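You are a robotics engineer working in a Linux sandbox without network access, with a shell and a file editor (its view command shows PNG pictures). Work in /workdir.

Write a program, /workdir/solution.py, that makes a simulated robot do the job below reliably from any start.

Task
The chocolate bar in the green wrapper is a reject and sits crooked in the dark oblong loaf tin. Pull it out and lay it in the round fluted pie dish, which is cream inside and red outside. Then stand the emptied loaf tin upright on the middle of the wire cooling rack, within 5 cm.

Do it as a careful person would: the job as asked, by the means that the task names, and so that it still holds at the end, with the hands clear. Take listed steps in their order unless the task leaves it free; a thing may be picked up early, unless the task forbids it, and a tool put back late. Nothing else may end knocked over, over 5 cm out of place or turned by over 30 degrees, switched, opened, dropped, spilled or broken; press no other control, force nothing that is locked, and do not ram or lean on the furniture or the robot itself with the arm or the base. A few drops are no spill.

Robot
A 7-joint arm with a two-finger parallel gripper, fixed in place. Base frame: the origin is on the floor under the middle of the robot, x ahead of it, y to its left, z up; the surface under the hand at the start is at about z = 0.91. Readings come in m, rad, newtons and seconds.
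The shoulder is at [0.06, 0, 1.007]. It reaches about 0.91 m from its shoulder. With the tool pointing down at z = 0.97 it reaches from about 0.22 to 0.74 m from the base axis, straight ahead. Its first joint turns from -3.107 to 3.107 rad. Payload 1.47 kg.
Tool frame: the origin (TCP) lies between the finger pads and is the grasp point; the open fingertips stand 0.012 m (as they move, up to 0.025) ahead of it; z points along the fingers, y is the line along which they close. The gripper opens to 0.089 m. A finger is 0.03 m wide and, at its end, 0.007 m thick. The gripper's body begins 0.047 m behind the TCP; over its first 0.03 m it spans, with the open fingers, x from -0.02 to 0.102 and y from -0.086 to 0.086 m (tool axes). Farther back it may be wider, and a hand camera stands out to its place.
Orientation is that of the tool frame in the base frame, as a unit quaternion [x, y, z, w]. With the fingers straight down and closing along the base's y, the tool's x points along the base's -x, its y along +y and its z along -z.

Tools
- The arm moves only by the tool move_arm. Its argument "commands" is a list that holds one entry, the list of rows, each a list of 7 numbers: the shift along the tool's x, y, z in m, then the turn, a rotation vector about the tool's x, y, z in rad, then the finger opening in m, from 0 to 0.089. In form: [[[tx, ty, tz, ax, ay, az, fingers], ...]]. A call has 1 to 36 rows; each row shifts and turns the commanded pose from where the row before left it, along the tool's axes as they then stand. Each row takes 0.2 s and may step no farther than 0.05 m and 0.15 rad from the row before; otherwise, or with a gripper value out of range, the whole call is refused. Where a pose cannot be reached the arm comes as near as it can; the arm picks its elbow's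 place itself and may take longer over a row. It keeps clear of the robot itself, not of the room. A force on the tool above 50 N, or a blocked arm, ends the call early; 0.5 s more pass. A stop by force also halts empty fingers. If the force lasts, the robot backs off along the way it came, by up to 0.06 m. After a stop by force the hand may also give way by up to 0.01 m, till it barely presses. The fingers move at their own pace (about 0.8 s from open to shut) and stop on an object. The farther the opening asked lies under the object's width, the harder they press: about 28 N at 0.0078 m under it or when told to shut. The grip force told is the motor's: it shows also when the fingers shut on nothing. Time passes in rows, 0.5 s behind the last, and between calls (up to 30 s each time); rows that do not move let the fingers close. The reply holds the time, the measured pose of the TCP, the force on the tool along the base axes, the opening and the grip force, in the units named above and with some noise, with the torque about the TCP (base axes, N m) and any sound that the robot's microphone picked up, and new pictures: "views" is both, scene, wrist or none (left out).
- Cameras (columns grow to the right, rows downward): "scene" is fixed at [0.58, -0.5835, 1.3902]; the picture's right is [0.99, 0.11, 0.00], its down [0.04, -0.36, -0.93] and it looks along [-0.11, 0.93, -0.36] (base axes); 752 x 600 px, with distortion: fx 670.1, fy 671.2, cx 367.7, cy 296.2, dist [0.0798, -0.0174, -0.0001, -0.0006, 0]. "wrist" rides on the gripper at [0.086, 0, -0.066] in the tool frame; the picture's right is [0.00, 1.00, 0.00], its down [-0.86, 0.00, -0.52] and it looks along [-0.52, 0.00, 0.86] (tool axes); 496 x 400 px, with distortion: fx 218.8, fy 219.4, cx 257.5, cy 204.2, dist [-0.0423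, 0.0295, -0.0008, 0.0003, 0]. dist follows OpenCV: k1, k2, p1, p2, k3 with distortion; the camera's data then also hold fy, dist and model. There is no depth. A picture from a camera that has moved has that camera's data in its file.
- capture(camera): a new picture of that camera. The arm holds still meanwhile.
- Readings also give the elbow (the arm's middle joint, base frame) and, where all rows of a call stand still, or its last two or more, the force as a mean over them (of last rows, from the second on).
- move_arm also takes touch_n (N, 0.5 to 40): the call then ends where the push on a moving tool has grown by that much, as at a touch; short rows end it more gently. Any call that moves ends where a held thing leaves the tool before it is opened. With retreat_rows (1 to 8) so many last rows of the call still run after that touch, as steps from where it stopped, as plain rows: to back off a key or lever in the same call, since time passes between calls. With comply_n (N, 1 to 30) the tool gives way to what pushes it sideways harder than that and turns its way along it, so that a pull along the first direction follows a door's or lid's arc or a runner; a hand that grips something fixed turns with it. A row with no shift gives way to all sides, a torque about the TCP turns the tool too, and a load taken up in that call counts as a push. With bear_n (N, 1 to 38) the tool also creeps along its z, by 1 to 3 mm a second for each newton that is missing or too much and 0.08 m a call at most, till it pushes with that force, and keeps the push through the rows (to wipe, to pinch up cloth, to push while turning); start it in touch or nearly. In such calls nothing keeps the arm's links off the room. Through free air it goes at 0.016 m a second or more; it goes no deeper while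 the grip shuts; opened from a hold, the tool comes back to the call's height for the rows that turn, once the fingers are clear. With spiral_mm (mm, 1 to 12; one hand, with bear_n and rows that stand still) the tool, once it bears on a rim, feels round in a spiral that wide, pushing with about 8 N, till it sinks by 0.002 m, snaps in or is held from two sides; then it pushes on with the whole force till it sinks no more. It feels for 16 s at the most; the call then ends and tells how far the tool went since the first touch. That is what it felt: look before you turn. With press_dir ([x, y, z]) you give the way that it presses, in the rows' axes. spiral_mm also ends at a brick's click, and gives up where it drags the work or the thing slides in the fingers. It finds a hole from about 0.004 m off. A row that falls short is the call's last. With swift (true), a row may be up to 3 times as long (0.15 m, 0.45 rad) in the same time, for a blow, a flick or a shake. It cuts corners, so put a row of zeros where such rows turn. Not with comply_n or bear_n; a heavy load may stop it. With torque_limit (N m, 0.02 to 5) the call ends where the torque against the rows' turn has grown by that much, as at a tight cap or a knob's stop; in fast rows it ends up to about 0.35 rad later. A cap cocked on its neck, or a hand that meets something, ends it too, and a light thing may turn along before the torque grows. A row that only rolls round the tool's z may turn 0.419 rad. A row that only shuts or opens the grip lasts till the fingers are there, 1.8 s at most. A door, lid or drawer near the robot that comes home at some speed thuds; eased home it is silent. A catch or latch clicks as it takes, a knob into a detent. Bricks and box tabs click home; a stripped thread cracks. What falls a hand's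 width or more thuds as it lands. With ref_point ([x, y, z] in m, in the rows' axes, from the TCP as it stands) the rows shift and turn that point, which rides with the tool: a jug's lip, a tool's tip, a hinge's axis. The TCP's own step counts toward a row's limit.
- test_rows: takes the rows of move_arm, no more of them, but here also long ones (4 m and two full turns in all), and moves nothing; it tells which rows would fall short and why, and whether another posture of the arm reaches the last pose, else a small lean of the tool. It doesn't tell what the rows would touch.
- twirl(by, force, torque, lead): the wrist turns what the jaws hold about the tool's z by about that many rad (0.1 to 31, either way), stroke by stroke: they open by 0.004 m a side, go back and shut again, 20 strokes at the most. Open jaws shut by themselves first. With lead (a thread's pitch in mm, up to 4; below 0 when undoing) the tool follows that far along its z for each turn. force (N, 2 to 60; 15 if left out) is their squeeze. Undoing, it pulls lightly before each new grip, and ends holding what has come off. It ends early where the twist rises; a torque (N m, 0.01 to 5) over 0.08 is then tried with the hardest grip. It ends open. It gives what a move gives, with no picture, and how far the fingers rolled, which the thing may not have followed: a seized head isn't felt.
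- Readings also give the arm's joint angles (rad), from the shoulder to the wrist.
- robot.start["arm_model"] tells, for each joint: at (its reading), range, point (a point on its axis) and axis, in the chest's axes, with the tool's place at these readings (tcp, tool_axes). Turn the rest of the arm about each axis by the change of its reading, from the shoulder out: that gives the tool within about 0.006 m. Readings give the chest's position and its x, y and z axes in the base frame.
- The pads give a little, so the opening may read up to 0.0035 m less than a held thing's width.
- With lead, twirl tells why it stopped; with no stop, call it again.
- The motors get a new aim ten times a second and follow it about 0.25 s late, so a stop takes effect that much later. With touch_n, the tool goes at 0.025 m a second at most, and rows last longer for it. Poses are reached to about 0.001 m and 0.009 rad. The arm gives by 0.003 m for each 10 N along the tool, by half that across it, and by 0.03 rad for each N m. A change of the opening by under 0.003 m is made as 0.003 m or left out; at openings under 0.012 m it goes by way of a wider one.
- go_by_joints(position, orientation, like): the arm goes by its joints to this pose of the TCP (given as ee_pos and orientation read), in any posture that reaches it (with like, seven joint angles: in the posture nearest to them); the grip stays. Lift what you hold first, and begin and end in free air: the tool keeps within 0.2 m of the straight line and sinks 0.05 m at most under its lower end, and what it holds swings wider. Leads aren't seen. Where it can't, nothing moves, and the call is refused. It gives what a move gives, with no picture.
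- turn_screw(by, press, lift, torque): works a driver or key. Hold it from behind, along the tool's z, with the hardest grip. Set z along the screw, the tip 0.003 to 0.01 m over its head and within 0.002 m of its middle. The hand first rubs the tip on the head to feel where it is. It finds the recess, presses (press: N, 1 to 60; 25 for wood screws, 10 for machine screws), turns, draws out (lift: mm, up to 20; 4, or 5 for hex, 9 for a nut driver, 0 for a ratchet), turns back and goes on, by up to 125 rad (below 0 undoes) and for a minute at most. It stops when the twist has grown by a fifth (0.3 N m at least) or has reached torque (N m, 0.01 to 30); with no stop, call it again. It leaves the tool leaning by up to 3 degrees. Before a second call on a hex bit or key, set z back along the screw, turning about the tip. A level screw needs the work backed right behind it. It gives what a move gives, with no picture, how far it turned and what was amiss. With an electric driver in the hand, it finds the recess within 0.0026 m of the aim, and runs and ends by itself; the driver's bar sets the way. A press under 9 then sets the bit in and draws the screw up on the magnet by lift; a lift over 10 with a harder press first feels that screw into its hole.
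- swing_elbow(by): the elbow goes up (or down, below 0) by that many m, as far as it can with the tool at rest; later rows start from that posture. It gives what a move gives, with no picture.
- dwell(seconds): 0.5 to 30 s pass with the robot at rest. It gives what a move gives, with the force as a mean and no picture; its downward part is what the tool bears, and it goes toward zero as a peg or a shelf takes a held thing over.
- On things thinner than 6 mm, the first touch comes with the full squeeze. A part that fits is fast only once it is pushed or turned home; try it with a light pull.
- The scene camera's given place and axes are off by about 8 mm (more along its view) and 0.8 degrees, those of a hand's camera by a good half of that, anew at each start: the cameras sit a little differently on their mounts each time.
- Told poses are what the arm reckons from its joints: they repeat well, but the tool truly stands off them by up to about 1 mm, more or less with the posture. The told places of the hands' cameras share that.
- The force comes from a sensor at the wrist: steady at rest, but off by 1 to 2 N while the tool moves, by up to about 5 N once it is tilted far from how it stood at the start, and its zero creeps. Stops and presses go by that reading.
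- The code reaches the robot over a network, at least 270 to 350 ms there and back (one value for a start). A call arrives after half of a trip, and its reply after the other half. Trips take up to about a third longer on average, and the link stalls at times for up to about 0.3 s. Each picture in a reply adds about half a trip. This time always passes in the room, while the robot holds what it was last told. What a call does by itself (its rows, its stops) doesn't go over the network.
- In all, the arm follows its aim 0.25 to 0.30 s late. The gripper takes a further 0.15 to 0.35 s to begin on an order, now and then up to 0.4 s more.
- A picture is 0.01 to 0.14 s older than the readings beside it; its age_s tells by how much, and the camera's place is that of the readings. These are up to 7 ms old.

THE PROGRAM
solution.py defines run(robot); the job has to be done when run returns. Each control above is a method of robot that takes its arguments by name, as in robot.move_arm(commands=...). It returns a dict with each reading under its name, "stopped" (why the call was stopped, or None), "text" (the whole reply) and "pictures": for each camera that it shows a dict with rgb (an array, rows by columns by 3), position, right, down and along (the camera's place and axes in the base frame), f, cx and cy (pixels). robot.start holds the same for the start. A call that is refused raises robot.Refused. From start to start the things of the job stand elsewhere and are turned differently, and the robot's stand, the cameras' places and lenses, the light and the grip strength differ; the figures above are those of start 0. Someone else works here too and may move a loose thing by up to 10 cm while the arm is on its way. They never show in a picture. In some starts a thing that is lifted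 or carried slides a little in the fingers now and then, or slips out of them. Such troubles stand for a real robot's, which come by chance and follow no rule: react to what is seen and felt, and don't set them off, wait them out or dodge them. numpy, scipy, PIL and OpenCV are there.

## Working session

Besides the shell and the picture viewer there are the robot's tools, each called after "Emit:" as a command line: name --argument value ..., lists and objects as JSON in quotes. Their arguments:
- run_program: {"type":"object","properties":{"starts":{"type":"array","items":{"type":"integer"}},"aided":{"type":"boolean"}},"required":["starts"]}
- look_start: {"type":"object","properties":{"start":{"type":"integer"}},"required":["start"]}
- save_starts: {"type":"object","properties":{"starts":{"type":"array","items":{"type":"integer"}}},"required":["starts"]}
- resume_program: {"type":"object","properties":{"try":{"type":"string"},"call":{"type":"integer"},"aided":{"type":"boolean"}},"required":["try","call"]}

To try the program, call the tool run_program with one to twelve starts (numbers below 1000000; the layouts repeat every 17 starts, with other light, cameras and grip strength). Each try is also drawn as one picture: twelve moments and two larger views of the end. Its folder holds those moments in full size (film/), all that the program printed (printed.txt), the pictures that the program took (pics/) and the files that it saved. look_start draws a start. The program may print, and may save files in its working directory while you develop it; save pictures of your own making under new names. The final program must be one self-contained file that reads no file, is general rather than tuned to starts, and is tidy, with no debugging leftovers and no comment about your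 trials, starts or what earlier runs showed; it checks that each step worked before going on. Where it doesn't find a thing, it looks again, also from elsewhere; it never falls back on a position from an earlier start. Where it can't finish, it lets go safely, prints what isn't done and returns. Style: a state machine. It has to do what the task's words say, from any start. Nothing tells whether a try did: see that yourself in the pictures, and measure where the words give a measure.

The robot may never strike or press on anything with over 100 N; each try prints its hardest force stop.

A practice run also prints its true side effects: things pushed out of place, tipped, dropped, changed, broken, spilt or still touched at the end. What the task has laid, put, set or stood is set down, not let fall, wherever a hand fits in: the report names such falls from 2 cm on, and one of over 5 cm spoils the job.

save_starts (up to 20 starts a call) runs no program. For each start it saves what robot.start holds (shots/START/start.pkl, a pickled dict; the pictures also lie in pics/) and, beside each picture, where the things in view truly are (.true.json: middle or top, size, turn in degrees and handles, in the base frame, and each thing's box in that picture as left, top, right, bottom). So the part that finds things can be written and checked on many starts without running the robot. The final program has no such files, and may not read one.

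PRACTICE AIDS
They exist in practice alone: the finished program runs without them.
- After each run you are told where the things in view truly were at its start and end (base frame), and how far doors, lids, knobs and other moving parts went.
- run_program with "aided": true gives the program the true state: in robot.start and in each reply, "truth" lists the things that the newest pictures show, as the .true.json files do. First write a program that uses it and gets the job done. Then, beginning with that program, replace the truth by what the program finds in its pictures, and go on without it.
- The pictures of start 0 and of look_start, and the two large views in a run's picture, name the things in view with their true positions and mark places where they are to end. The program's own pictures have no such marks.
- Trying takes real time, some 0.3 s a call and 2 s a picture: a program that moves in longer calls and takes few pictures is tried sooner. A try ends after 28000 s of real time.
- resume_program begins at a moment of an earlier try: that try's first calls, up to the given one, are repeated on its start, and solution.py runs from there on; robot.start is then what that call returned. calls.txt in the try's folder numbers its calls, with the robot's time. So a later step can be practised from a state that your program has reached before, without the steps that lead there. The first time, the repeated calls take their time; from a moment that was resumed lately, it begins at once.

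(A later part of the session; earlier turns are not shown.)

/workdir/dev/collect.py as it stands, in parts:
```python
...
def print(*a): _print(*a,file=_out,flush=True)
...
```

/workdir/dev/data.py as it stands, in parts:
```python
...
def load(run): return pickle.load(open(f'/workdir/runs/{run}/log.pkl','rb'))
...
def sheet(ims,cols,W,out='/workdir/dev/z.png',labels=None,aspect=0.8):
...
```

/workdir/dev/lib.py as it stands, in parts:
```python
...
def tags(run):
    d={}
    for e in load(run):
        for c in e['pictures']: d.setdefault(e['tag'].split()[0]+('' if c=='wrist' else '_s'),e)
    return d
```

```bash
cd /workdir && cat src/40_sight.py
```

```text
# ---------------------------------------------------------------------------------------------
# Seeing
# ---------------------------------------------------------------------------------------------

MOUNT_ERROR = np.array([0.005, 0.005, 0.008, 0.009, 0.009, 0.009])
UPRIGHT = np.array([1.0, 1.0, 0.0, 0.0, 0.0, 1.0])      # how freely a fit may shift and turn a thing
LOOSE = np.array([1.0, 1.0, 1.0, 1.0, 1.0, 1.0])
MAP_RANGE, MAP_CELL = 1.0, 0.005


def disc(diameter):
    diameter = int(diameter) | 1
    return cv2.getStructuringElement(cv2.MORPH_ELLIPSE, (diameter, diameter))


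def sample(image, pixels):
    """The image's values at these pixels (an array of x, y pairs); 0 outside it."""
    pixels = np.clip(pixels, -1e4, 1e4).astype(np.float32)
    grid = pixels.reshape(len(pixels), -1, 2)
    return cv2.remap(image.astype(np.float32), grid, None, cv2.INTER_LINEAR).reshape(pixels.shape[:-1])


def sides(polygon):
    """Outward normals and offsets of the sides of a convex polygon from cv2.convexHull."""
    edges = np.roll(polygon, -1, axis=0) - polygon
    normals = np.c_[edges[:, 1], -edges[:, 0]] / np.maximum(np.hypot(*edges.T), 1e-9)[:, None]
    return normals, (normals * polygon).sum(axis=1)


def beyond(polygon, pixels):
    """How far each pixel lies outside the convex polygon; below 0 inside."""
    normals, offsets = sides(polygon)
    return (pixels @ normals.T - offsets).max(axis=1)


class View:
    """An undistorted picture with its colour measures and its camera's pose.

    `mount` is the correction of the camera's told pose, shared by all views of that camera.
    """

    def __init__(self, picture, mount):
        self.mount = mount
        self.told = shift(*picture["position"])
        self.told[:3, :3] = np.c_[picture["right"], picture["down"], picture["along"]]
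        self.focal = np.array([picture["f"], picture.get("fy", picture["f"])])
        self.centre = np.array([picture["cx"], picture["cy"]])
        lens = np.array([[self.focal[0], 0, self.centre[0]], [0, self.focal[1], self.centre[1]], [0, 0, 1]])
        rgb = np.asarray(picture["rgb"], np.float32)
        grid, _ = cv2.initUndistortRectifyMap(lens, np.asarray(picture.get("dist", np.zeros(5)), float), None,
                                              lens, rgb.shape[1::-1], cv2.CV_32FC2)
        self.free = np.all((grid > 2) & (grid < np.array(rgb.shape[1::-1]) - 3), axis=2)
        rgb = cv2.remap(cv2.GaussianBlur(rgb, (0, 0), 0.6), grid, None, cv2.INTER_LINEAR,
                        borderMode=cv2.BORDER_REPLICATE)
        red, green, blue = np.moveaxis(np.log(rgb + 8), 2, 0)
        self.light = green
        self.blueness = blue - red
        self.redness = red - green
        self.greenness = np.minimum(green - blue, green - red + 0.35)

    @property
    def pose(self):
        return nudged(self.told, self.mount)

    def project(self, points):
        local = carry(inverse(self.pose), points)
        return local[:, :2] / np.maximum(local[:, 2:], 0.01) * self.focal + self.centre

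    def ray(self, pixel):
        direction = self.pose[:3, :3] @ np.r_[(pixel - self.centre) / self.focal, 1]
        return direction / np.linalg.norm(direction)

    def outline(self, points):
        pixels = self.project(points)
        return pixels[cv2.convexHull(pixels.astype(np.float32), returnPoints=False)[:, 0]]

    def silhouette(self, points, margin=0):
        """A mask of the points' convex hull, grown (or shrunk) by a margin in pixels."""
        mask = np.zeros(self.free.shape, np.uint8)
        cv2.fillConvexPoly(mask, np.round(self.outline(points)).astype(np.int32), 1)
        return (cv2.dilate if margin > 0 else cv2.erode)(mask, disc(2 * abs(margin))) > 0

    def hide(self, points, margin):
        self.free &= ~self.silhouette(points, margin)

    def hide_hand(self, tool, opening):
        for low, high in finger_boxes(opening) + BODY_BOXES[:1]:
            points = carry(tool, corners(low, high))
            self.hide(points, 10)

    def counter_mask(self):
        return cv2.blur(self.blueness, (3, 3)) > 0.45

    def counter_light(self):
        counter = self.counter_mask() & self.free
        return np.percentile(self.light[counter if counter.sum() > 500 else self.free], 60)

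    def bar_mask(self):
        """The green wrapper: the largest cluster of green that lies at working height within reach."""
        greenish = (self.greenness > 0.25) & self.free
        green = cv2.morphologyEx((greenish & (self.redness < -0.3)).astype(np.uint8), cv2.MORPH_OPEN, disc(3))
        count, labels = cv2.connectedComponents(cv2.dilate(green, disc(25)))
        clusters = [(labels == label) & (green > 0) for label in range(1, count)]
        for cluster in sorted(clusters, key=np.sum, reverse=True):
            spot = self.spot(np.argwhere(cluster).mean(axis=0)[::-1], COUNTER_Z + 0.04)
            if cluster.sum() >= 60 and spot is not None and np.hypot(*spot[:2]) < MAP_RANGE:
                _, parts = cv2.connectedComponents(greenish.astype(np.uint8))
                near = cv2.dilate(cluster.astype(np.uint8), disc(15)) > 0
                return np.isin(parts, np.unique(parts[cluster])) & near
        return None

    def spot(self, pixel, z):
        """Where the pixel's ray meets this level, or None."""
        origin, direction = place(self.pose), self.ray(pixel)
        return origin + direction * (z - origin[2]) / direction[2] if direction[2] < -0.05 else None

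    def from_above(self, image, z):
        """The image laid on this level: a map with rows along y and columns along x, 0 where unseen."""
        axis = np.arange(-MAP_RANGE, MAP_RANGE + MAP_CELL / 2, MAP_CELL)
        points = np.stack([*np.meshgrid(axis, axis), np.full((len(axis),) * 2, z)], axis=-1).reshape(-1, 3)
        ahead = carry(inverse(self.pose), points)[:, 2] > 0.02
        pixels = np.where(ahead[:, None], self.project(points), -10)
        return sample(image * self.free, pixels.reshape(len(axis), -1, 2))


# Coarse search: evidence for a thing is laid on the level of its rim, and its footprint is slid over it.

def footprint(rim, yaw, margin=0.0):
    """A filter that averages over the rim's area, turned by yaw and grown by a margin."""
    half = int((np.hypot(*rim[:, :2].T).max() + abs(margin)) / MAP_CELL) + 2
    axis = np.arange(-half, half + 1) * MAP_CELL
    cells = np.stack(np.meshgrid(axis, axis), axis=-1)
    depth = margin - beyond(carry(turn(z=yaw), rim)[:, :2], cells.reshape(-1, 2))
    return np.clip(depth / MAP_CELL + 0.5, 0, 1).reshape(cells.shape[:2]).astype(np.float32)


def slide(inner, outer, rim, yaws, near, within):
    """(score, x, y, yaw) where the inner map within the rim and the outer map around it sum highest."""
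    axis = np.arange(len(inner)) * MAP_CELL - MAP_RANGE
    x, y = np.meshgrid(axis, axis)
    penalty = np.where(np.hypot(x - SHOULDER[0], y) < 0.92, 0.0, np.inf)
    if near is not None:
        distance = np.hypot(x - near[0, 3], y - near[1, 3])
        penalty += np.where(distance < within, 0.1 * distance, np.inf)
    best = (-np.inf, 0.0, 0.0, 0.0)
    for yaw in yaws:
        area = footprint(rim, yaw)
        score = cv2.filter2D(inner, -1, area / area.sum(), borderType=cv2.BORDER_CONSTANT)
        if outer is not None:
            band = footprint(rim, yaw, 0.025)
            band -= np.pad(area, (len(band) - len(area)) // 2)
            score = np.minimum(score, 1.5 * cv2.filter2D(outer, -1, band / band.sum(), borderType=cv2.BORDER_CONSTANT))
            score += 0.5 * cv2.filter2D(outer, -1, band / band.sum(), borderType=cv2.BORDER_CONSTANT)
        score = score - penalty
        cell = np.unravel_index(np.argmax(score), score.shape)
        best = max(best, (float(score[cell]), x[cell], y[cell], yaw))
    return best


def spot_tin(view, near=None, within=0.2, foot=COUNTER_Z):
    """(score, rough pose) of the dark grey oblong with the blue counter around it."""
    counter = view.counter_mask()
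    dark = view.light < view.counter_light() + 0.9
    grey = ~counter & dark & (view.redness < 0.15)
    wires = wire_evidence(view) > 0
    inner = np.where(wires, -0.5, np.where(grey | (view.greenness > 0.25), 1.0, np.where(counter, -1.0, -0.3)))
    outer = np.where(counter | wires, 1.0, np.where(grey, -0.3, 0.3))
    level = foot + TIN_HEIGHT
    score, x, y, yaw = slide(view.from_above(inner, level), view.from_above(outer, level), TIN_RIM,
                             np.radians(np.arange(0, 180, 6)), near, within)
    return score, standing(x, y, foot, yaw)


def spot_dish(view, near=None, within=0.2):
    """(score, rough pose) of the pale round with red or the blue counter around it."""
    counter, red = view.counter_mask(), view.redness > 0.5
    pale = (view.light > view.counter_light() + 0.45) & (view.blueness < 0.25) & (view.redness < 0.2)
    green = view.greenness > 0.25
    inner = np.where(green, 0.4, np.where(pale, 1.0, -1.0))
    outer = np.where(green, 0.0, np.where(counter | red, 1.0, np.where(pale, -0.5, 0.2)))
    level = COUNTER_Z + DISH_HEIGHT
    score, x, y, _ = slide(view.from_above(inner, level), view.from_above(outer, level), DISH_RIM, [0.0], near, within)
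    return score, standing(x, y, COUNTER_Z, 0.0)


def wire_evidence(view):
    """+1 among thin grey lines on the blue counter, -1 on the bare counter, 0 elsewhere."""
    height = max(place(view.pose)[2] - COUNTER_Z, 0.05)
    pitch = min(WIRE_PITCH * view.focal[0] / height, 2.8 / height)
    ground = cv2.morphologyEx(view.blueness, cv2.MORPH_CLOSE, disc(max(5, 0.7 * pitch)))
    blue = cv2.erode(ground, disc(3)) > 0.4
    wires = ((ground - view.blueness > 0.14) & blue).astype(np.uint8)
    among = cv2.morphologyEx(wires, cv2.MORPH_CLOSE, disc(1.3 * pitch))
    among = cv2.morphologyEx(among, cv2.MORPH_OPEN, disc(pitch))
    return np.where(among > 0, 1.0, np.where(blue & (ground > 0.5), -1.0, 0.0))


def spot_rack(views, near=None, within=0.2):
    """(score, pose) of the rack; the score is the share of its top that shows wires."""
    level = COUNTER_Z + RACK_HEIGHT
    evidence = np.clip(sum(view.from_above(wire_evidence(view), level) for view in views), -1, 1)
    *_, yaw = slide(evidence, None, RACK_RIM, np.radians(np.arange(0, 180, 6)), near, within)
    score, x, y, yaw = slide(evidence, None, RACK_RIM, yaw + np.radians(np.arange(-4.5, 5, 1.5)), near, within)
    return score, standing(x, y, COUNTER_Z, yaw)


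# Fine fits: a shape's outline is drawn onto edges in the pictures.

Fit = namedtuple("Fit", "pose support points")


def edges_near(view, outline, outside, reach, contrast):
    """(edge pixels, number of places searched): where the `outside` image rises across the outline."""
    normals, offsets = sides(outline)
    pixels = resampled(outline, 3.0)
    pixels = pixels[sample(view.free, pixels) > 0.99]
    if not len(pixels):
        return pixels, 0
    normals = normals[(pixels @ normals.T - offsets).argmax(axis=1)]
    steps = np.arange(-reach - 3, reach + 3.1, 0.5)
    lines = pixels[:, None] + steps[:, None] * normals[:, None]
    tangents = normals[:, None, ::-1] * [-1, 1]
    profile = sum(sample(outside, lines + aside * tangents) for aside in (-1, 0, 1)) / 3
    seen = sample(view.free, lines) > 0.99
    rise = cv2.GaussianBlur(profile, (9, 1), 1.5)
    rise = np.where(seen[:, 6:] & seen[:, :-6], rise[:, 6:] - rise[:, :-6], 0)
    steps = steps[3:-3]
    peak = np.argmax((rise * (1 - 0.4 * np.abs(steps) / reach))[:, 1:-1], axis=1) + 1
    before, top, after = (rise[np.arange(len(peak)), peak + k] for k in (-1, 0, 1))
    fine = np.clip(0.5 * (after - before) / np.maximum(2 * top - before - after, 1e-6), -1, 1)
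    found = pixels + (steps[peak] + 0.5 * fine)[:, None] * normals
    return found[top > contrast], len(pixels)


def softened(misses, scale):
    """Residuals whose squares give a Cauchy loss."""
    return scale * np.sign(misses) * np.sqrt(np.log1p((misses / scale) ** 2))


def settle(shape, pose, freedom, views, pixels, scale, mount=None):
    """(pose, cost) that lays the shape's outline on each view's pixels.

    With `mount`, that camera correction is fitted too and is changed in place.
    """
    free = np.flatnonzero(freedom)

    def posed(values):
        step = np.zeros(6)
        step[free] = values[:len(free)]
        if mount is not None:
            mount[:] = values[len(free):]
        return nudged(pose, step)

    def residuals(values):
        points = carry(posed(values), shape)
        parts = [softened(beyond(view.outline(points), found), scale) for view, found in zip(views, pixels)]
        parts.append(values[:len(free)] / freedom[free])
        if mount is not None:
            parts.append(2 * mount / MOUNT_ERROR)
        return np.concatenate(parts)

    def slopes(values):
        base = residuals(values)
        return np.stack([(residuals(values + 2e-5 * unit) - base) / 2e-5 for unit in np.eye(len(values))], axis=1)

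    first = np.r_[np.zeros(len(free)), [] if mount is None else mount]
    result = least_squares(residuals, first, slopes, x_scale="jac", max_nfev=30, ftol=1e-4)
    return posed(result.x), result.cost


def fit_edges(shape, pose, freedom, views, outside, contrast, mount=None, reaches=(12, 6, 3, 3)):
    """Fit the shape to the edges where `outside(view)` rises; support is the share of outline that agrees."""
    for reach in reaches:
        searches = [edges_near(view, view.outline(carry(pose, shape)), outside(view), reach, contrast) for view in views]
        pixels = [found for found, _ in searches]
        if sum(map(len, pixels)) < 15:
            return Fit(pose, 0.0, 0)
        pose, _ = settle(shape, pose, freedom, views, pixels, reach / 3, mount)
    agreeing = [int((np.abs(beyond(view.outline(carry(pose, shape)), found)) < 1.5 + 0.3 / distance_to(view, pose)).sum())
                for view, found in zip(views, pixels)]
    support = min(count / max(searched, 1) for count, (_, searched) in zip(agreeing, searches))
    return Fit(pose, support, sum(agreeing))


def distance_to(view, pose):
    return np.linalg.norm(place(view.pose) - place(pose))


def fit_tin(pose, views, freedom=UPRIGHT, mount=None):
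    return fit_edges(TIN_HULL, pose, freedom, views, lambda view: np.clip(view.blueness, 0, None), 0.1, mount)


def fit_dish(pose, views):
    return fit_edges(DISH_RIM, pose, UPRIGHT * [1, 1, 1, 1, 1, 0], views, lambda view: -view.light, 0.25)


def bar_boundary(view):
    """Pixels along the wrapper's convex outline, without those where something of ours cuts it off."""
    mask = view.bar_mask()
    if mask is None:
        return None
    hull = cv2.convexHull(np.argwhere(mask)[:, ::-1].astype(np.float32))[:, 0].astype(float)
    pixels = resampled(hull, max(cv2.arcLength(hull.astype(np.float32), True) / 120, 1.0))
    pixels = pixels[sample(cv2.erode(view.free.astype(np.uint8), disc(7)), pixels) > 0.99]
    touching = sample(cv2.dilate(mask.astype(np.uint8), disc(9)), pixels) > 0.5 if len(pixels) else []
    return pixels[touching] if np.sum(touching) >= 20 else None


def fit_bar(views, guesses, freedom=LOOSE):
    """The best fit of the bar to the wrapper's outline in all views, begun from each guess."""
    pixels = [bar_boundary(view) for view in views]
    if any(found is None for found in pixels):
        return None
    tries = [settle(BAR_HULL, guess, freedom, views, pixels, 6.0) for guess in guesses]
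    tries = [settle(BAR_HULL, pose, freedom, views, pixels, 1.5) for pose, _ in sorted(tries, key=lambda t: t[1])[:4]]
    pose, _ = min(tries, key=lambda attempt: attempt[1])
    agreeing = [np.abs(beyond(view.outline(carry(pose, BAR_HULL)), found)) < 1.0 + 0.35 / distance_to(view, pose)
                for view, found in zip(views, pixels)]
    if pose[2, 2] < 0:
        pose = pose @ DOWN
    return Fit(pose, min(np.mean(part) for part in agreeing), sum(map(np.sum, agreeing)))


def spot_bar(view):
    """The bar's rough place as a pose, or None."""
    mask = view.bar_mask()
    return None if mask is None else shift(*view.spot(np.argwhere(mask).mean(axis=0)[::-1], COUNTER_Z + 0.04))


def bar_guesses(spot):
    """Ways in which the bar may lie at this spot: flat, leaning or on its edge."""
    return [spot @ turn(z=yaw) @ turn(y=slope) @ turn(x=bank) for yaw in np.radians([0, 45, 90, 135])
            for slope, bank in [(0, 0), (0.6, 0), (-0.6, 0), (0, 0.9), (0, -0.9)]]
```

```bash
cd /workdir && cat src/50_plans.py dev/collect.py dev/data.py dev/lib.py dev/t1.py dev/t2.py
```

```text
# ---------------------------------------------------------------------------------------------
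# Choosing poses. A grip is the tool's pose in the frame of the thing that it holds.
# ---------------------------------------------------------------------------------------------

VIEW_PITCH = 0.27           # the part of the wrist picture that the fingers leave free is centred here
BAR_STANDOFF, TIN_STANDOFF = 0.075, 0.07
TIN_OPENING = 0.045
TIN_GRIP_LEAN, TIN_GRIP_DEPTH = np.radians(23), 0.013


def cheapest(options):
    """The choice of least cost among (cost, choice) pairs; None if none is possible."""
    cost, choice = min(options, key=lambda option: option[0], default=(np.inf, None))
    return choice if np.isfinite(cost) else None


def viewpoint(target, distance, wanted_roll):
    """A tool pose from which the wrist camera looks down on the target."""
    outward = azimuth(target)
    options = []
    for slant, spin in itertools.product(np.radians([0, 8, 16, 24, 32, 40, 50]), np.linspace(-2.4, 2.4, 17)):
        sight = shift(*target) @ turn(z=outward) @ turn(y=-slant) @ turn(z=-spin) @ shift(z=distance)
        tool = sight @ DOWN @ turn(y=VIEW_PITCH) @ shift(*-CAMERA_PLACE)
        options.append((strain(tool) + 3 * slant + abs(spin - wanted_roll), tool))
    return cheapest(options)


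def bar_in_dish(dish, grip, present_roll):
    """(cost, pose) of the best way to lay the bar, held with this grip, flat in the dish."""
    options = []
    for spin in np.linspace(-np.pi, np.pi, 24, endpoint=False):
        bar = standing(*place(dish) + (DISH_FLOOR + BAR_THICKNESS / 2) * UP, azimuth(place(dish)) + spin)
        tool = bar @ grip
        options.append((strain(tool, 0.06) + 0.15 * abs(roll(tool) - present_roll), bar))
    cost, bar = min(options, key=lambda option: option[0])
    if clearance(bar @ grip, BODY_BOXES, carry(dish, DISH_SKIN)) < 0.008:
        cost = np.inf
    return cost, bar


def bar_grip(bar, dish, obstacles):
    """(grip, opening) across the bar's width with which it can be both taken and laid down."""
    options = []
    for side, slant, along in itertools.product((0, np.pi), np.radians([0, 10, 20, 30, 40]),
                                                (0, 0.02, -0.02, 0.04, -0.04)):
        attitude = turn(z=side) @ DOWN @ turn(y=slant)
        lowest = fingertip(BAR_WIDTH) * np.cos(slant) + FINGER_WIDTH / 2 * np.sin(slant)
        for beyond, opening in itertools.product((0.008, 0.003, -0.002), (OPEN, BAR_WIDTH + 0.007)):
            grip = shift(along, 0, lowest - BAR_THICKNESS / 2 - beyond) @ attitude
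            tool = bar @ grip
            cost = (strain(tool) + 1.5 * slant + tilt(tool @ DOWN) + 25 * abs(along)
                    + 120 * (0.008 - beyond) + 150 * (OPEN - opening))
            options.append((cost, grip, opening))
    best = (np.inf, None)
    for cost, grip, opening in sorted(options, key=lambda option: option[0]):
        if cost >= best[0]:
            break
        tool = bar @ grip
        if (tilt(tool @ DOWN) > 0.9 or spare_reach(tool @ shift(z=-BAR_STANDOFF)) < 0
                or clearance(tool, BODY_BOXES, obstacles) < 0.01):
            continue
        gap = min([clearance(tool, finger_boxes(BAR_WIDTH), obstacles)]
                  + [clearance(tool @ shift(z=-back), finger_boxes(opening), obstacles) for back in (0, 0.02, 0.045)])
        if gap >= 0.001:
            cost += 150 * max(0.006 - gap, 0) + bar_in_dish(dish, grip, roll(tool))[0]
            best = min(best, (cost, (grip, opening)), key=lambda option: option[0])
    return best[1]


def tin_on_rack(rack, grip, present_roll):
    """(cost, pose) of the best way to stand the tin, held with this grip, on the rack's middle."""
    options = []
    for end, skew in itertools.product((0, np.pi), np.radians(np.arange(-90, 90, 15))):
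        tin = rack @ standing(0, 0, RACK_HEIGHT, end + skew)
        tool = tin @ grip
        options.append((strain(tool, 0.06) + 0.4 * abs(roll(tool) - present_roll) + abs(skew), tin))
    return min(options, key=lambda option: option[0])


def tin_grip(tin, rack, obstacles):
    """A pinch on the middle of a long wall.

    The hand leans outward so far that its outer fingertip props the wall below the flange;
    the tin then hangs level instead of swinging about the flange.
    """
    options = []
    for wall, side in itertools.product((0, np.pi), repeat=2):
        grip = (turn(z=wall) @ shift(0, (TIN_WIDTH - TIN_FLANGE) / 2, TIN_HEIGHT - 0.002)
                @ turn(x=-TIN_GRIP_LEAN) @ turn(z=side) @ DOWN @ shift(z=TIN_GRIP_DEPTH))
        tool = tin @ grip
        gap = clearance(tool, finger_boxes(TIN_OPENING) + BODY_BOXES, obstacles)
        cost = strain(tool) + strain(tool @ shift(z=-TIN_STANDOFF)) + tin_on_rack(rack, grip, roll(tool))[0]
        options.append((cost + 200 * max(0.02 - gap, 0) if gap > 0.002 else np.inf, grip))
    return cheapest(options)


import pickle
np.set_printoptions(precision=4, suppress=True, linewidth=200)
_out=open('out.txt','w')
_print=print
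def print(*a): _print(*a,file=_out,flush=True)
def run(robot):
    arm = Arm(robot); T = {}; log = []
    def note(rep, tag):
        for t in rep.get('truth') or []: T[t['name']] = t
        log.append(dict(tag=tag, pictures=rep['pictures'], truth=dict(T), seen=[t['name'] for t in rep.get('truth') or []], tool=arm.tool, width=arm.width))
    def snap(tag, cams=('wrist',)):
        for c in cams: note(robot.capture(camera=c), tag)
        r = arm.reply
        print(tag, 't', r['clock'], 'j', r['joint angles'], 'roll %.2f' % arm.roll, 'F', r['ft_force'], 'w', r['grip_width'], r['stopped'])
    def thing(n):
        t = T[n]
        if n == 'chocolate bar': return standing(*t['centre'], np.radians(t['yaw'])) @ turn(y=-np.radians(t['tilt']))
        c = t.get('centre', t.get('top'))
        return standing(c[0], c[1], t['foot_top_z'][0] if n == 'loaf tin' else 0.91, np.radians(t['yaw']))
    def look(n, d, r, tag):
        ok = arm.go(viewpoint(place(thing(n)) + 0.03 * UP, d, r)); snap(tag + ('' if ok else ' SHORT'))
    def job():
        note(robot.start, 'start')
        s = np.sign(arm.roll)
        look('loaf tin', 0.33, s * 1.8, 'tinA')
        look('loaf tin', 0.28, s * 0.3, 'tinB')
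        look('loaf tin', 0.28, -s * 1.2, 'tinC')
        look('pie dish', 0.36, arm.roll, 'dish')
        for k in range(3):
            look('chocolate bar', 0.26, arm.roll, 'bar')
            bar, dish = thing('chocolate bar'), thing('pie dish')
            grip, op = bar_grip(bar, dish, np.vstack([carry(thing('loaf tin'), TIN_SKIN), carry(dish, DISH_SKIN)]))
            print('grip', difference(DOWN, grip), op)
            arm.opening = op
            arm.go(bar @ grip @ shift(z=-0.15)); arm.go(bar @ grip @ shift(z=-BAR_STANDOFF)); snap('barhover')
            if apart(bar, thing('chocolate bar')) > 0.003: print('MOVED'); arm.rise(1.15); continue
            arm.go(bar @ grip, speed=0.05, touch=5); snap('barat')
            if apart(bar, thing('chocolate bar')) > 0.003: print('MOVED'); arm.rise(1.15); continue
            arm.set_opening(0)
            ok = arm.go(shift(z=0.09) @ arm.tool, speed=0.06); snap('barlift')
            print('inhand', difference(arm.tool @ inverse(grip), thing('chocolate bar')))
            if ok:
                goal = bar_in_dish(thing('pie dish'), grip, arm.roll)[1]
                ok = arm.go(shift(z=0.125) @ goal @ grip, speed=0.12, spin=0.5, grip=grip); snap('overdish', ('wrist', 'scene'))
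                print('inhand', difference(arm.tool @ inverse(grip), thing('chocolate bar')))
            if ok:
                goal = bar_in_dish(thing('pie dish'), grip, arm.roll)[1]
                ok = arm.go(shift(z=0.035) @ goal @ grip, speed=0.08, grip=grip)
            if ok:
                arm.go(shift(z=-0.01) @ goal @ grip, speed=0.012, touch=4, grip=grip); snap('bartouch')
                print('touch', place(arm.tool) - place(goal @ grip))
            arm.set_opening(OPEN); arm.rise(1.1)
            if ok: break
            print('LOST'); snap('lost', ('scene',))
        look('pie dish', 0.34, arm.roll, 'dish2')
        print(T['chocolate bar'])
        look('rack', 0.42, arm.roll, 'rack')
        for k in range(3):
            look('loaf tin', 0.30, arm.roll, 'tin')
            tin, rack = thing('loaf tin'), thing('rack')
            grip = tin_grip(tin, rack, carry(thing('pie dish'), DISH_SKIN))
            arm.opening = TIN_OPENING
            arm.go(tin @ grip @ shift(z=-0.17)); snap('tinhover')
            if apart(tin, thing('loaf tin')) > 0.003: print('MOVED'); arm.rise(1.15); continue
            arm.go(tin @ grip @ shift(z=-0.11)); snap('tinhover2')
            if apart(tin, thing('loaf tin')) > 0.003: print('MOVED'); arm.rise(1.15); continue
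            arm.go(tin @ grip @ shift(z=-TIN_STANDOFF)); snap('tinhover3')
            if apart(tin, thing('loaf tin')) > 0.003: print('MOVED'); arm.rise(1.15); continue
            arm.go(tin @ grip, speed=0.05, touch=5); snap('tinat')
            if apart(tin, thing('loaf tin')) > 0.003: print('MOVED'); arm.rise(1.15); continue
            arm.set_opening(0); print('shut', arm.width, arm.reply['ft_force'])
            ok = arm.go(shift(z=0.06) @ arm.tool, speed=0.05); snap('tinlift'); print(T['loaf tin'], place(arm.tool @ inverse(grip)))
            if ok:
                goal = tin_on_rack(thing('rack'), grip, arm.roll)[1]
                ok = arm.go(shift(z=0.042) @ goal @ grip, speed=0.1, spin=0.4, grip=grip); snap('overrack', ('wrist', 'scene'))
                print(T['loaf tin'], place(arm.tool @ inverse(grip)))
            if ok:
                goal = tin_on_rack(thing('rack'), grip, arm.roll)[1]
                arm.go(shift(z=0.042) @ goal @ grip, speed=0.1, spin=0.4, grip=grip)
                arm.go(shift(z=-0.015) @ goal @ grip, speed=0.015, touch=7, grip=grip)
                print('touch', place(arm.tool) - place(goal @ grip), arm.reply['ft_force'], arm.reply['stopped'])
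            arm.set_opening(TIN_OPENING); arm.go(arm.tool @ shift(z=-0.09), speed=0.1); arm.opening = OPEN
            if ok: break
            print('LOST'); snap('lost', ('scene',))
        look('rack', 0.42, arm.roll, 'end'); snap('end', ('scene',))
    try: job()
    finally: pickle.dump(log, open('log.pkl', 'wb'))
import pickle,glob,numpy as np,cv2,re
def load(run): return pickle.load(open(f'/workdir/runs/{run}/log.pkl','rb'))
def find(run,tag,cam='wrist',k=0): return [e for e in load(run) if e['tag'].split()[0]==tag and cam in e['pictures']][k]
def sheet(ims,cols,W,out='/workdir/dev/z.png',labels=None,aspect=0.8):
    o=[]
    for i,im in enumerate(ims):
        im=cv2.resize(np.ascontiguousarray(im),(W,int(W*aspect)),interpolation=cv2.INTER_CUBIC if im.shape[1]<W else cv2.INTER_AREA)
        if im.ndim==2: im=cv2.cvtColor(im,cv2.COLOR_GRAY2RGB)
        if labels: cv2.putText(im,str(labels[i]),(4,14),0,0.45,(255,255,0),1)
        o.append(im[:,:,::-1])
    while len(o)%cols: o.append(o[0]*0)
    cv2.imwrite(out,np.vstack([np.hstack(o[i:i+cols]) for i in range(0,len(o),cols)]))
RUNS=sorted(r.split('/')[-2] for r in glob.glob('/workdir/runs/00[45]_*/log.pkl'))
import glob
from data import *
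exec(''.join(open(f).read() for f in sorted(glob.glob('/workdir/src/[1-5]*.py'))))
np.set_printoptions(precision=4,suppress=True,linewidth=200)
def thing(T,n):
    t=T[n]
    if n=='chocolate bar': return standing(*t['centre'],np.radians(t['yaw']))@turn(y=-np.radians(t['tilt']))
    c=t.get('centre',t.get('top'))
    return standing(c[0],c[1],t['foot_top_z'][0] if n=='loaf tin' else 0.91,np.radians(t['yaw']))
def mk(e,mount,cam='wrist'):
    v=View(e['pictures'][cam],mount)
    if cam=='wrist': v.hide_hand(e['tool'],e['width'])
    p=e['pictures'][cam]
    v.rgb=cv2.undistort(p['rgb'],np.array([[p['f'],0,p['cx']],[0,p['fy'],p['cy']],[0,0,1]]),p['dist'])
    return v
def draw(v,items,S=2):
    im=v.rgb.copy(); im[~v.free]=im[~v.free]//2+60
    im=cv2.resize(im,None,fx=S,fy=S,interpolation=cv2.INTER_CUBIC)
    for pts,col in items: cv2.polylines(im,[np.round((v.outline(pts)+.5)*S*8-4).astype(np.int32)],True,col,1,cv2.LINE_AA,3)
    return im
def tags(run):
    d={}
    for e in load(run):
        for c in e['pictures']: d.setdefault(e['tag'].split()[0]+('' if c=='wrist' else '_s'),e)
    return d
from lib import *
import time
ims=[]
for r in RUNS:
    D=tags(r); m=np.zeros(6); t0=time.time()
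    V=[mk(D[t],m) for t in('tinA','tinB','tinC')]; T=D['tinA']['truth']; tin=thing(T,'loaf tin')
    sp=[spot_tin(v) for v in V]
    f=fit_tin(sp[0][1],V,mount=m); f=fit_tin(f.pose,V,mount=m)
    d=difference(tin,f.pose if abs(wrap(heading(tin)-heading(f.pose)))<1.6 else f.pose@turn(z=np.pi))
    bar=thing(T,'chocolate bar'); Vb=[mk(D['bar'],m),V[2]] if '18' not in r else [mk(D['bar'],m)]
    b=fit_bar(Vb,bar_guesses(spot_bar(Vb[0])))
    e=lambda p:difference(bar,p if p[:3,0]@bar[:3,0]>0 else p@turn(z=np.pi))
    b2=fit_bar(Vb+[mk(D['barhover'],m)],[b.pose])
    K=np.array([1e3]*3+[57.3]*3)
    print(r[9:],[round(s,2) for s,_ in sp],'mount',(m*K).round(1),'tin',(d*K).round(1)[[0,1,5]],round(f.support,2),'bar',(e(b.pose)*K).round(1),round(b.support,2),(e(b2.pose)*K).round(1),round(b2.support,2),round(time.time()-t0,1))
    if len(ims)<4: ims+=[draw(V[1],[(carry(f.pose,TIN_HULL),(255,0,0)),(carry(b2.pose,BAR_HULL),(255,0,255))]),draw(mk(D['barhover'],m),[(carry(f.pose,TIN_HULL),(255,0,0)),(carry(b2.pose,BAR_HULL),(255,0,255))])]
sheet(ims,2,800)
from lib import *
M=pickle.load(open('mounts.pkl','rb'));ims=[]
for r,t,c in [('005_start27','tinA','wrist'),('005_start25','tinB','wrist'),('005_start28','tinB','wrist'),('005_start29','tinB','wrist')]:
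    v=mk(find(r,t,c),M[r],c); g=lambda a,lo,hi:np.clip((a-lo)/(hi-lo)*255,0,255).astype(np.uint8)
    ims+=[v.rgb,g(v.blueness,-.2,1),g(wire_evidence(v),-1,1),g(v.light-v.counter_light(),-1.5,1.5)]
sheet(ims,4,380)
```

```bash
cd /workdir/dev && cat > v1.py <<'E'
from lib import *
ims=[];L=[]
for r in ['005_start27','005_start25']:
    D=tags(r)
    for t in ['start_s','start','tinA','dish','rack','tinhover','tinhover3','tinlift']:
        if t in D:
            ims.append(D[t]['pictures']['scene' if t.endswith('_s') else 'wrist']['rgb']);L.append(r[9:]+t)
sheet(ims,4,400,labels=L)
E
python3 v1.py; nproc; python3 -c "
import pickle;d=pickle.load(open('/workdir/shots/0/start.pkl','rb'));print(d.keys());print({k:(v if k!='rgb' else v.shape) for k,v in d['pictures']['scene'].items()})"
```

```text
2
dict_keys(['stopped', 'text', 'clock', 'ee_pos', 'orientation', 'ft_force', 'moment', 'grip_width', 'gripper_force', 'joint angles', 'elbow', 'chest position', 'chest axes', 'pictures', 'arm_model'])
{'position': array([ 0.58  , -0.5835,  1.3902]), 'right': array([0.9934, 0.1148, 0.    ]), 'down': array([ 0.0414, -0.358 , -0.9328]), 'along': array([-0.107 ,  0.9266, -0.3604]), 'f': 670.1, 'cx': 367.7, 'cy': 296.2, 'fy': 671.2, 'dist': array([ 0.0798, -0.0174, -0.0001, -0.0006,  0.    ]), 'model': 'radial', 'age_s': 0.055, 'rgb': (600, 752, 3)}
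```

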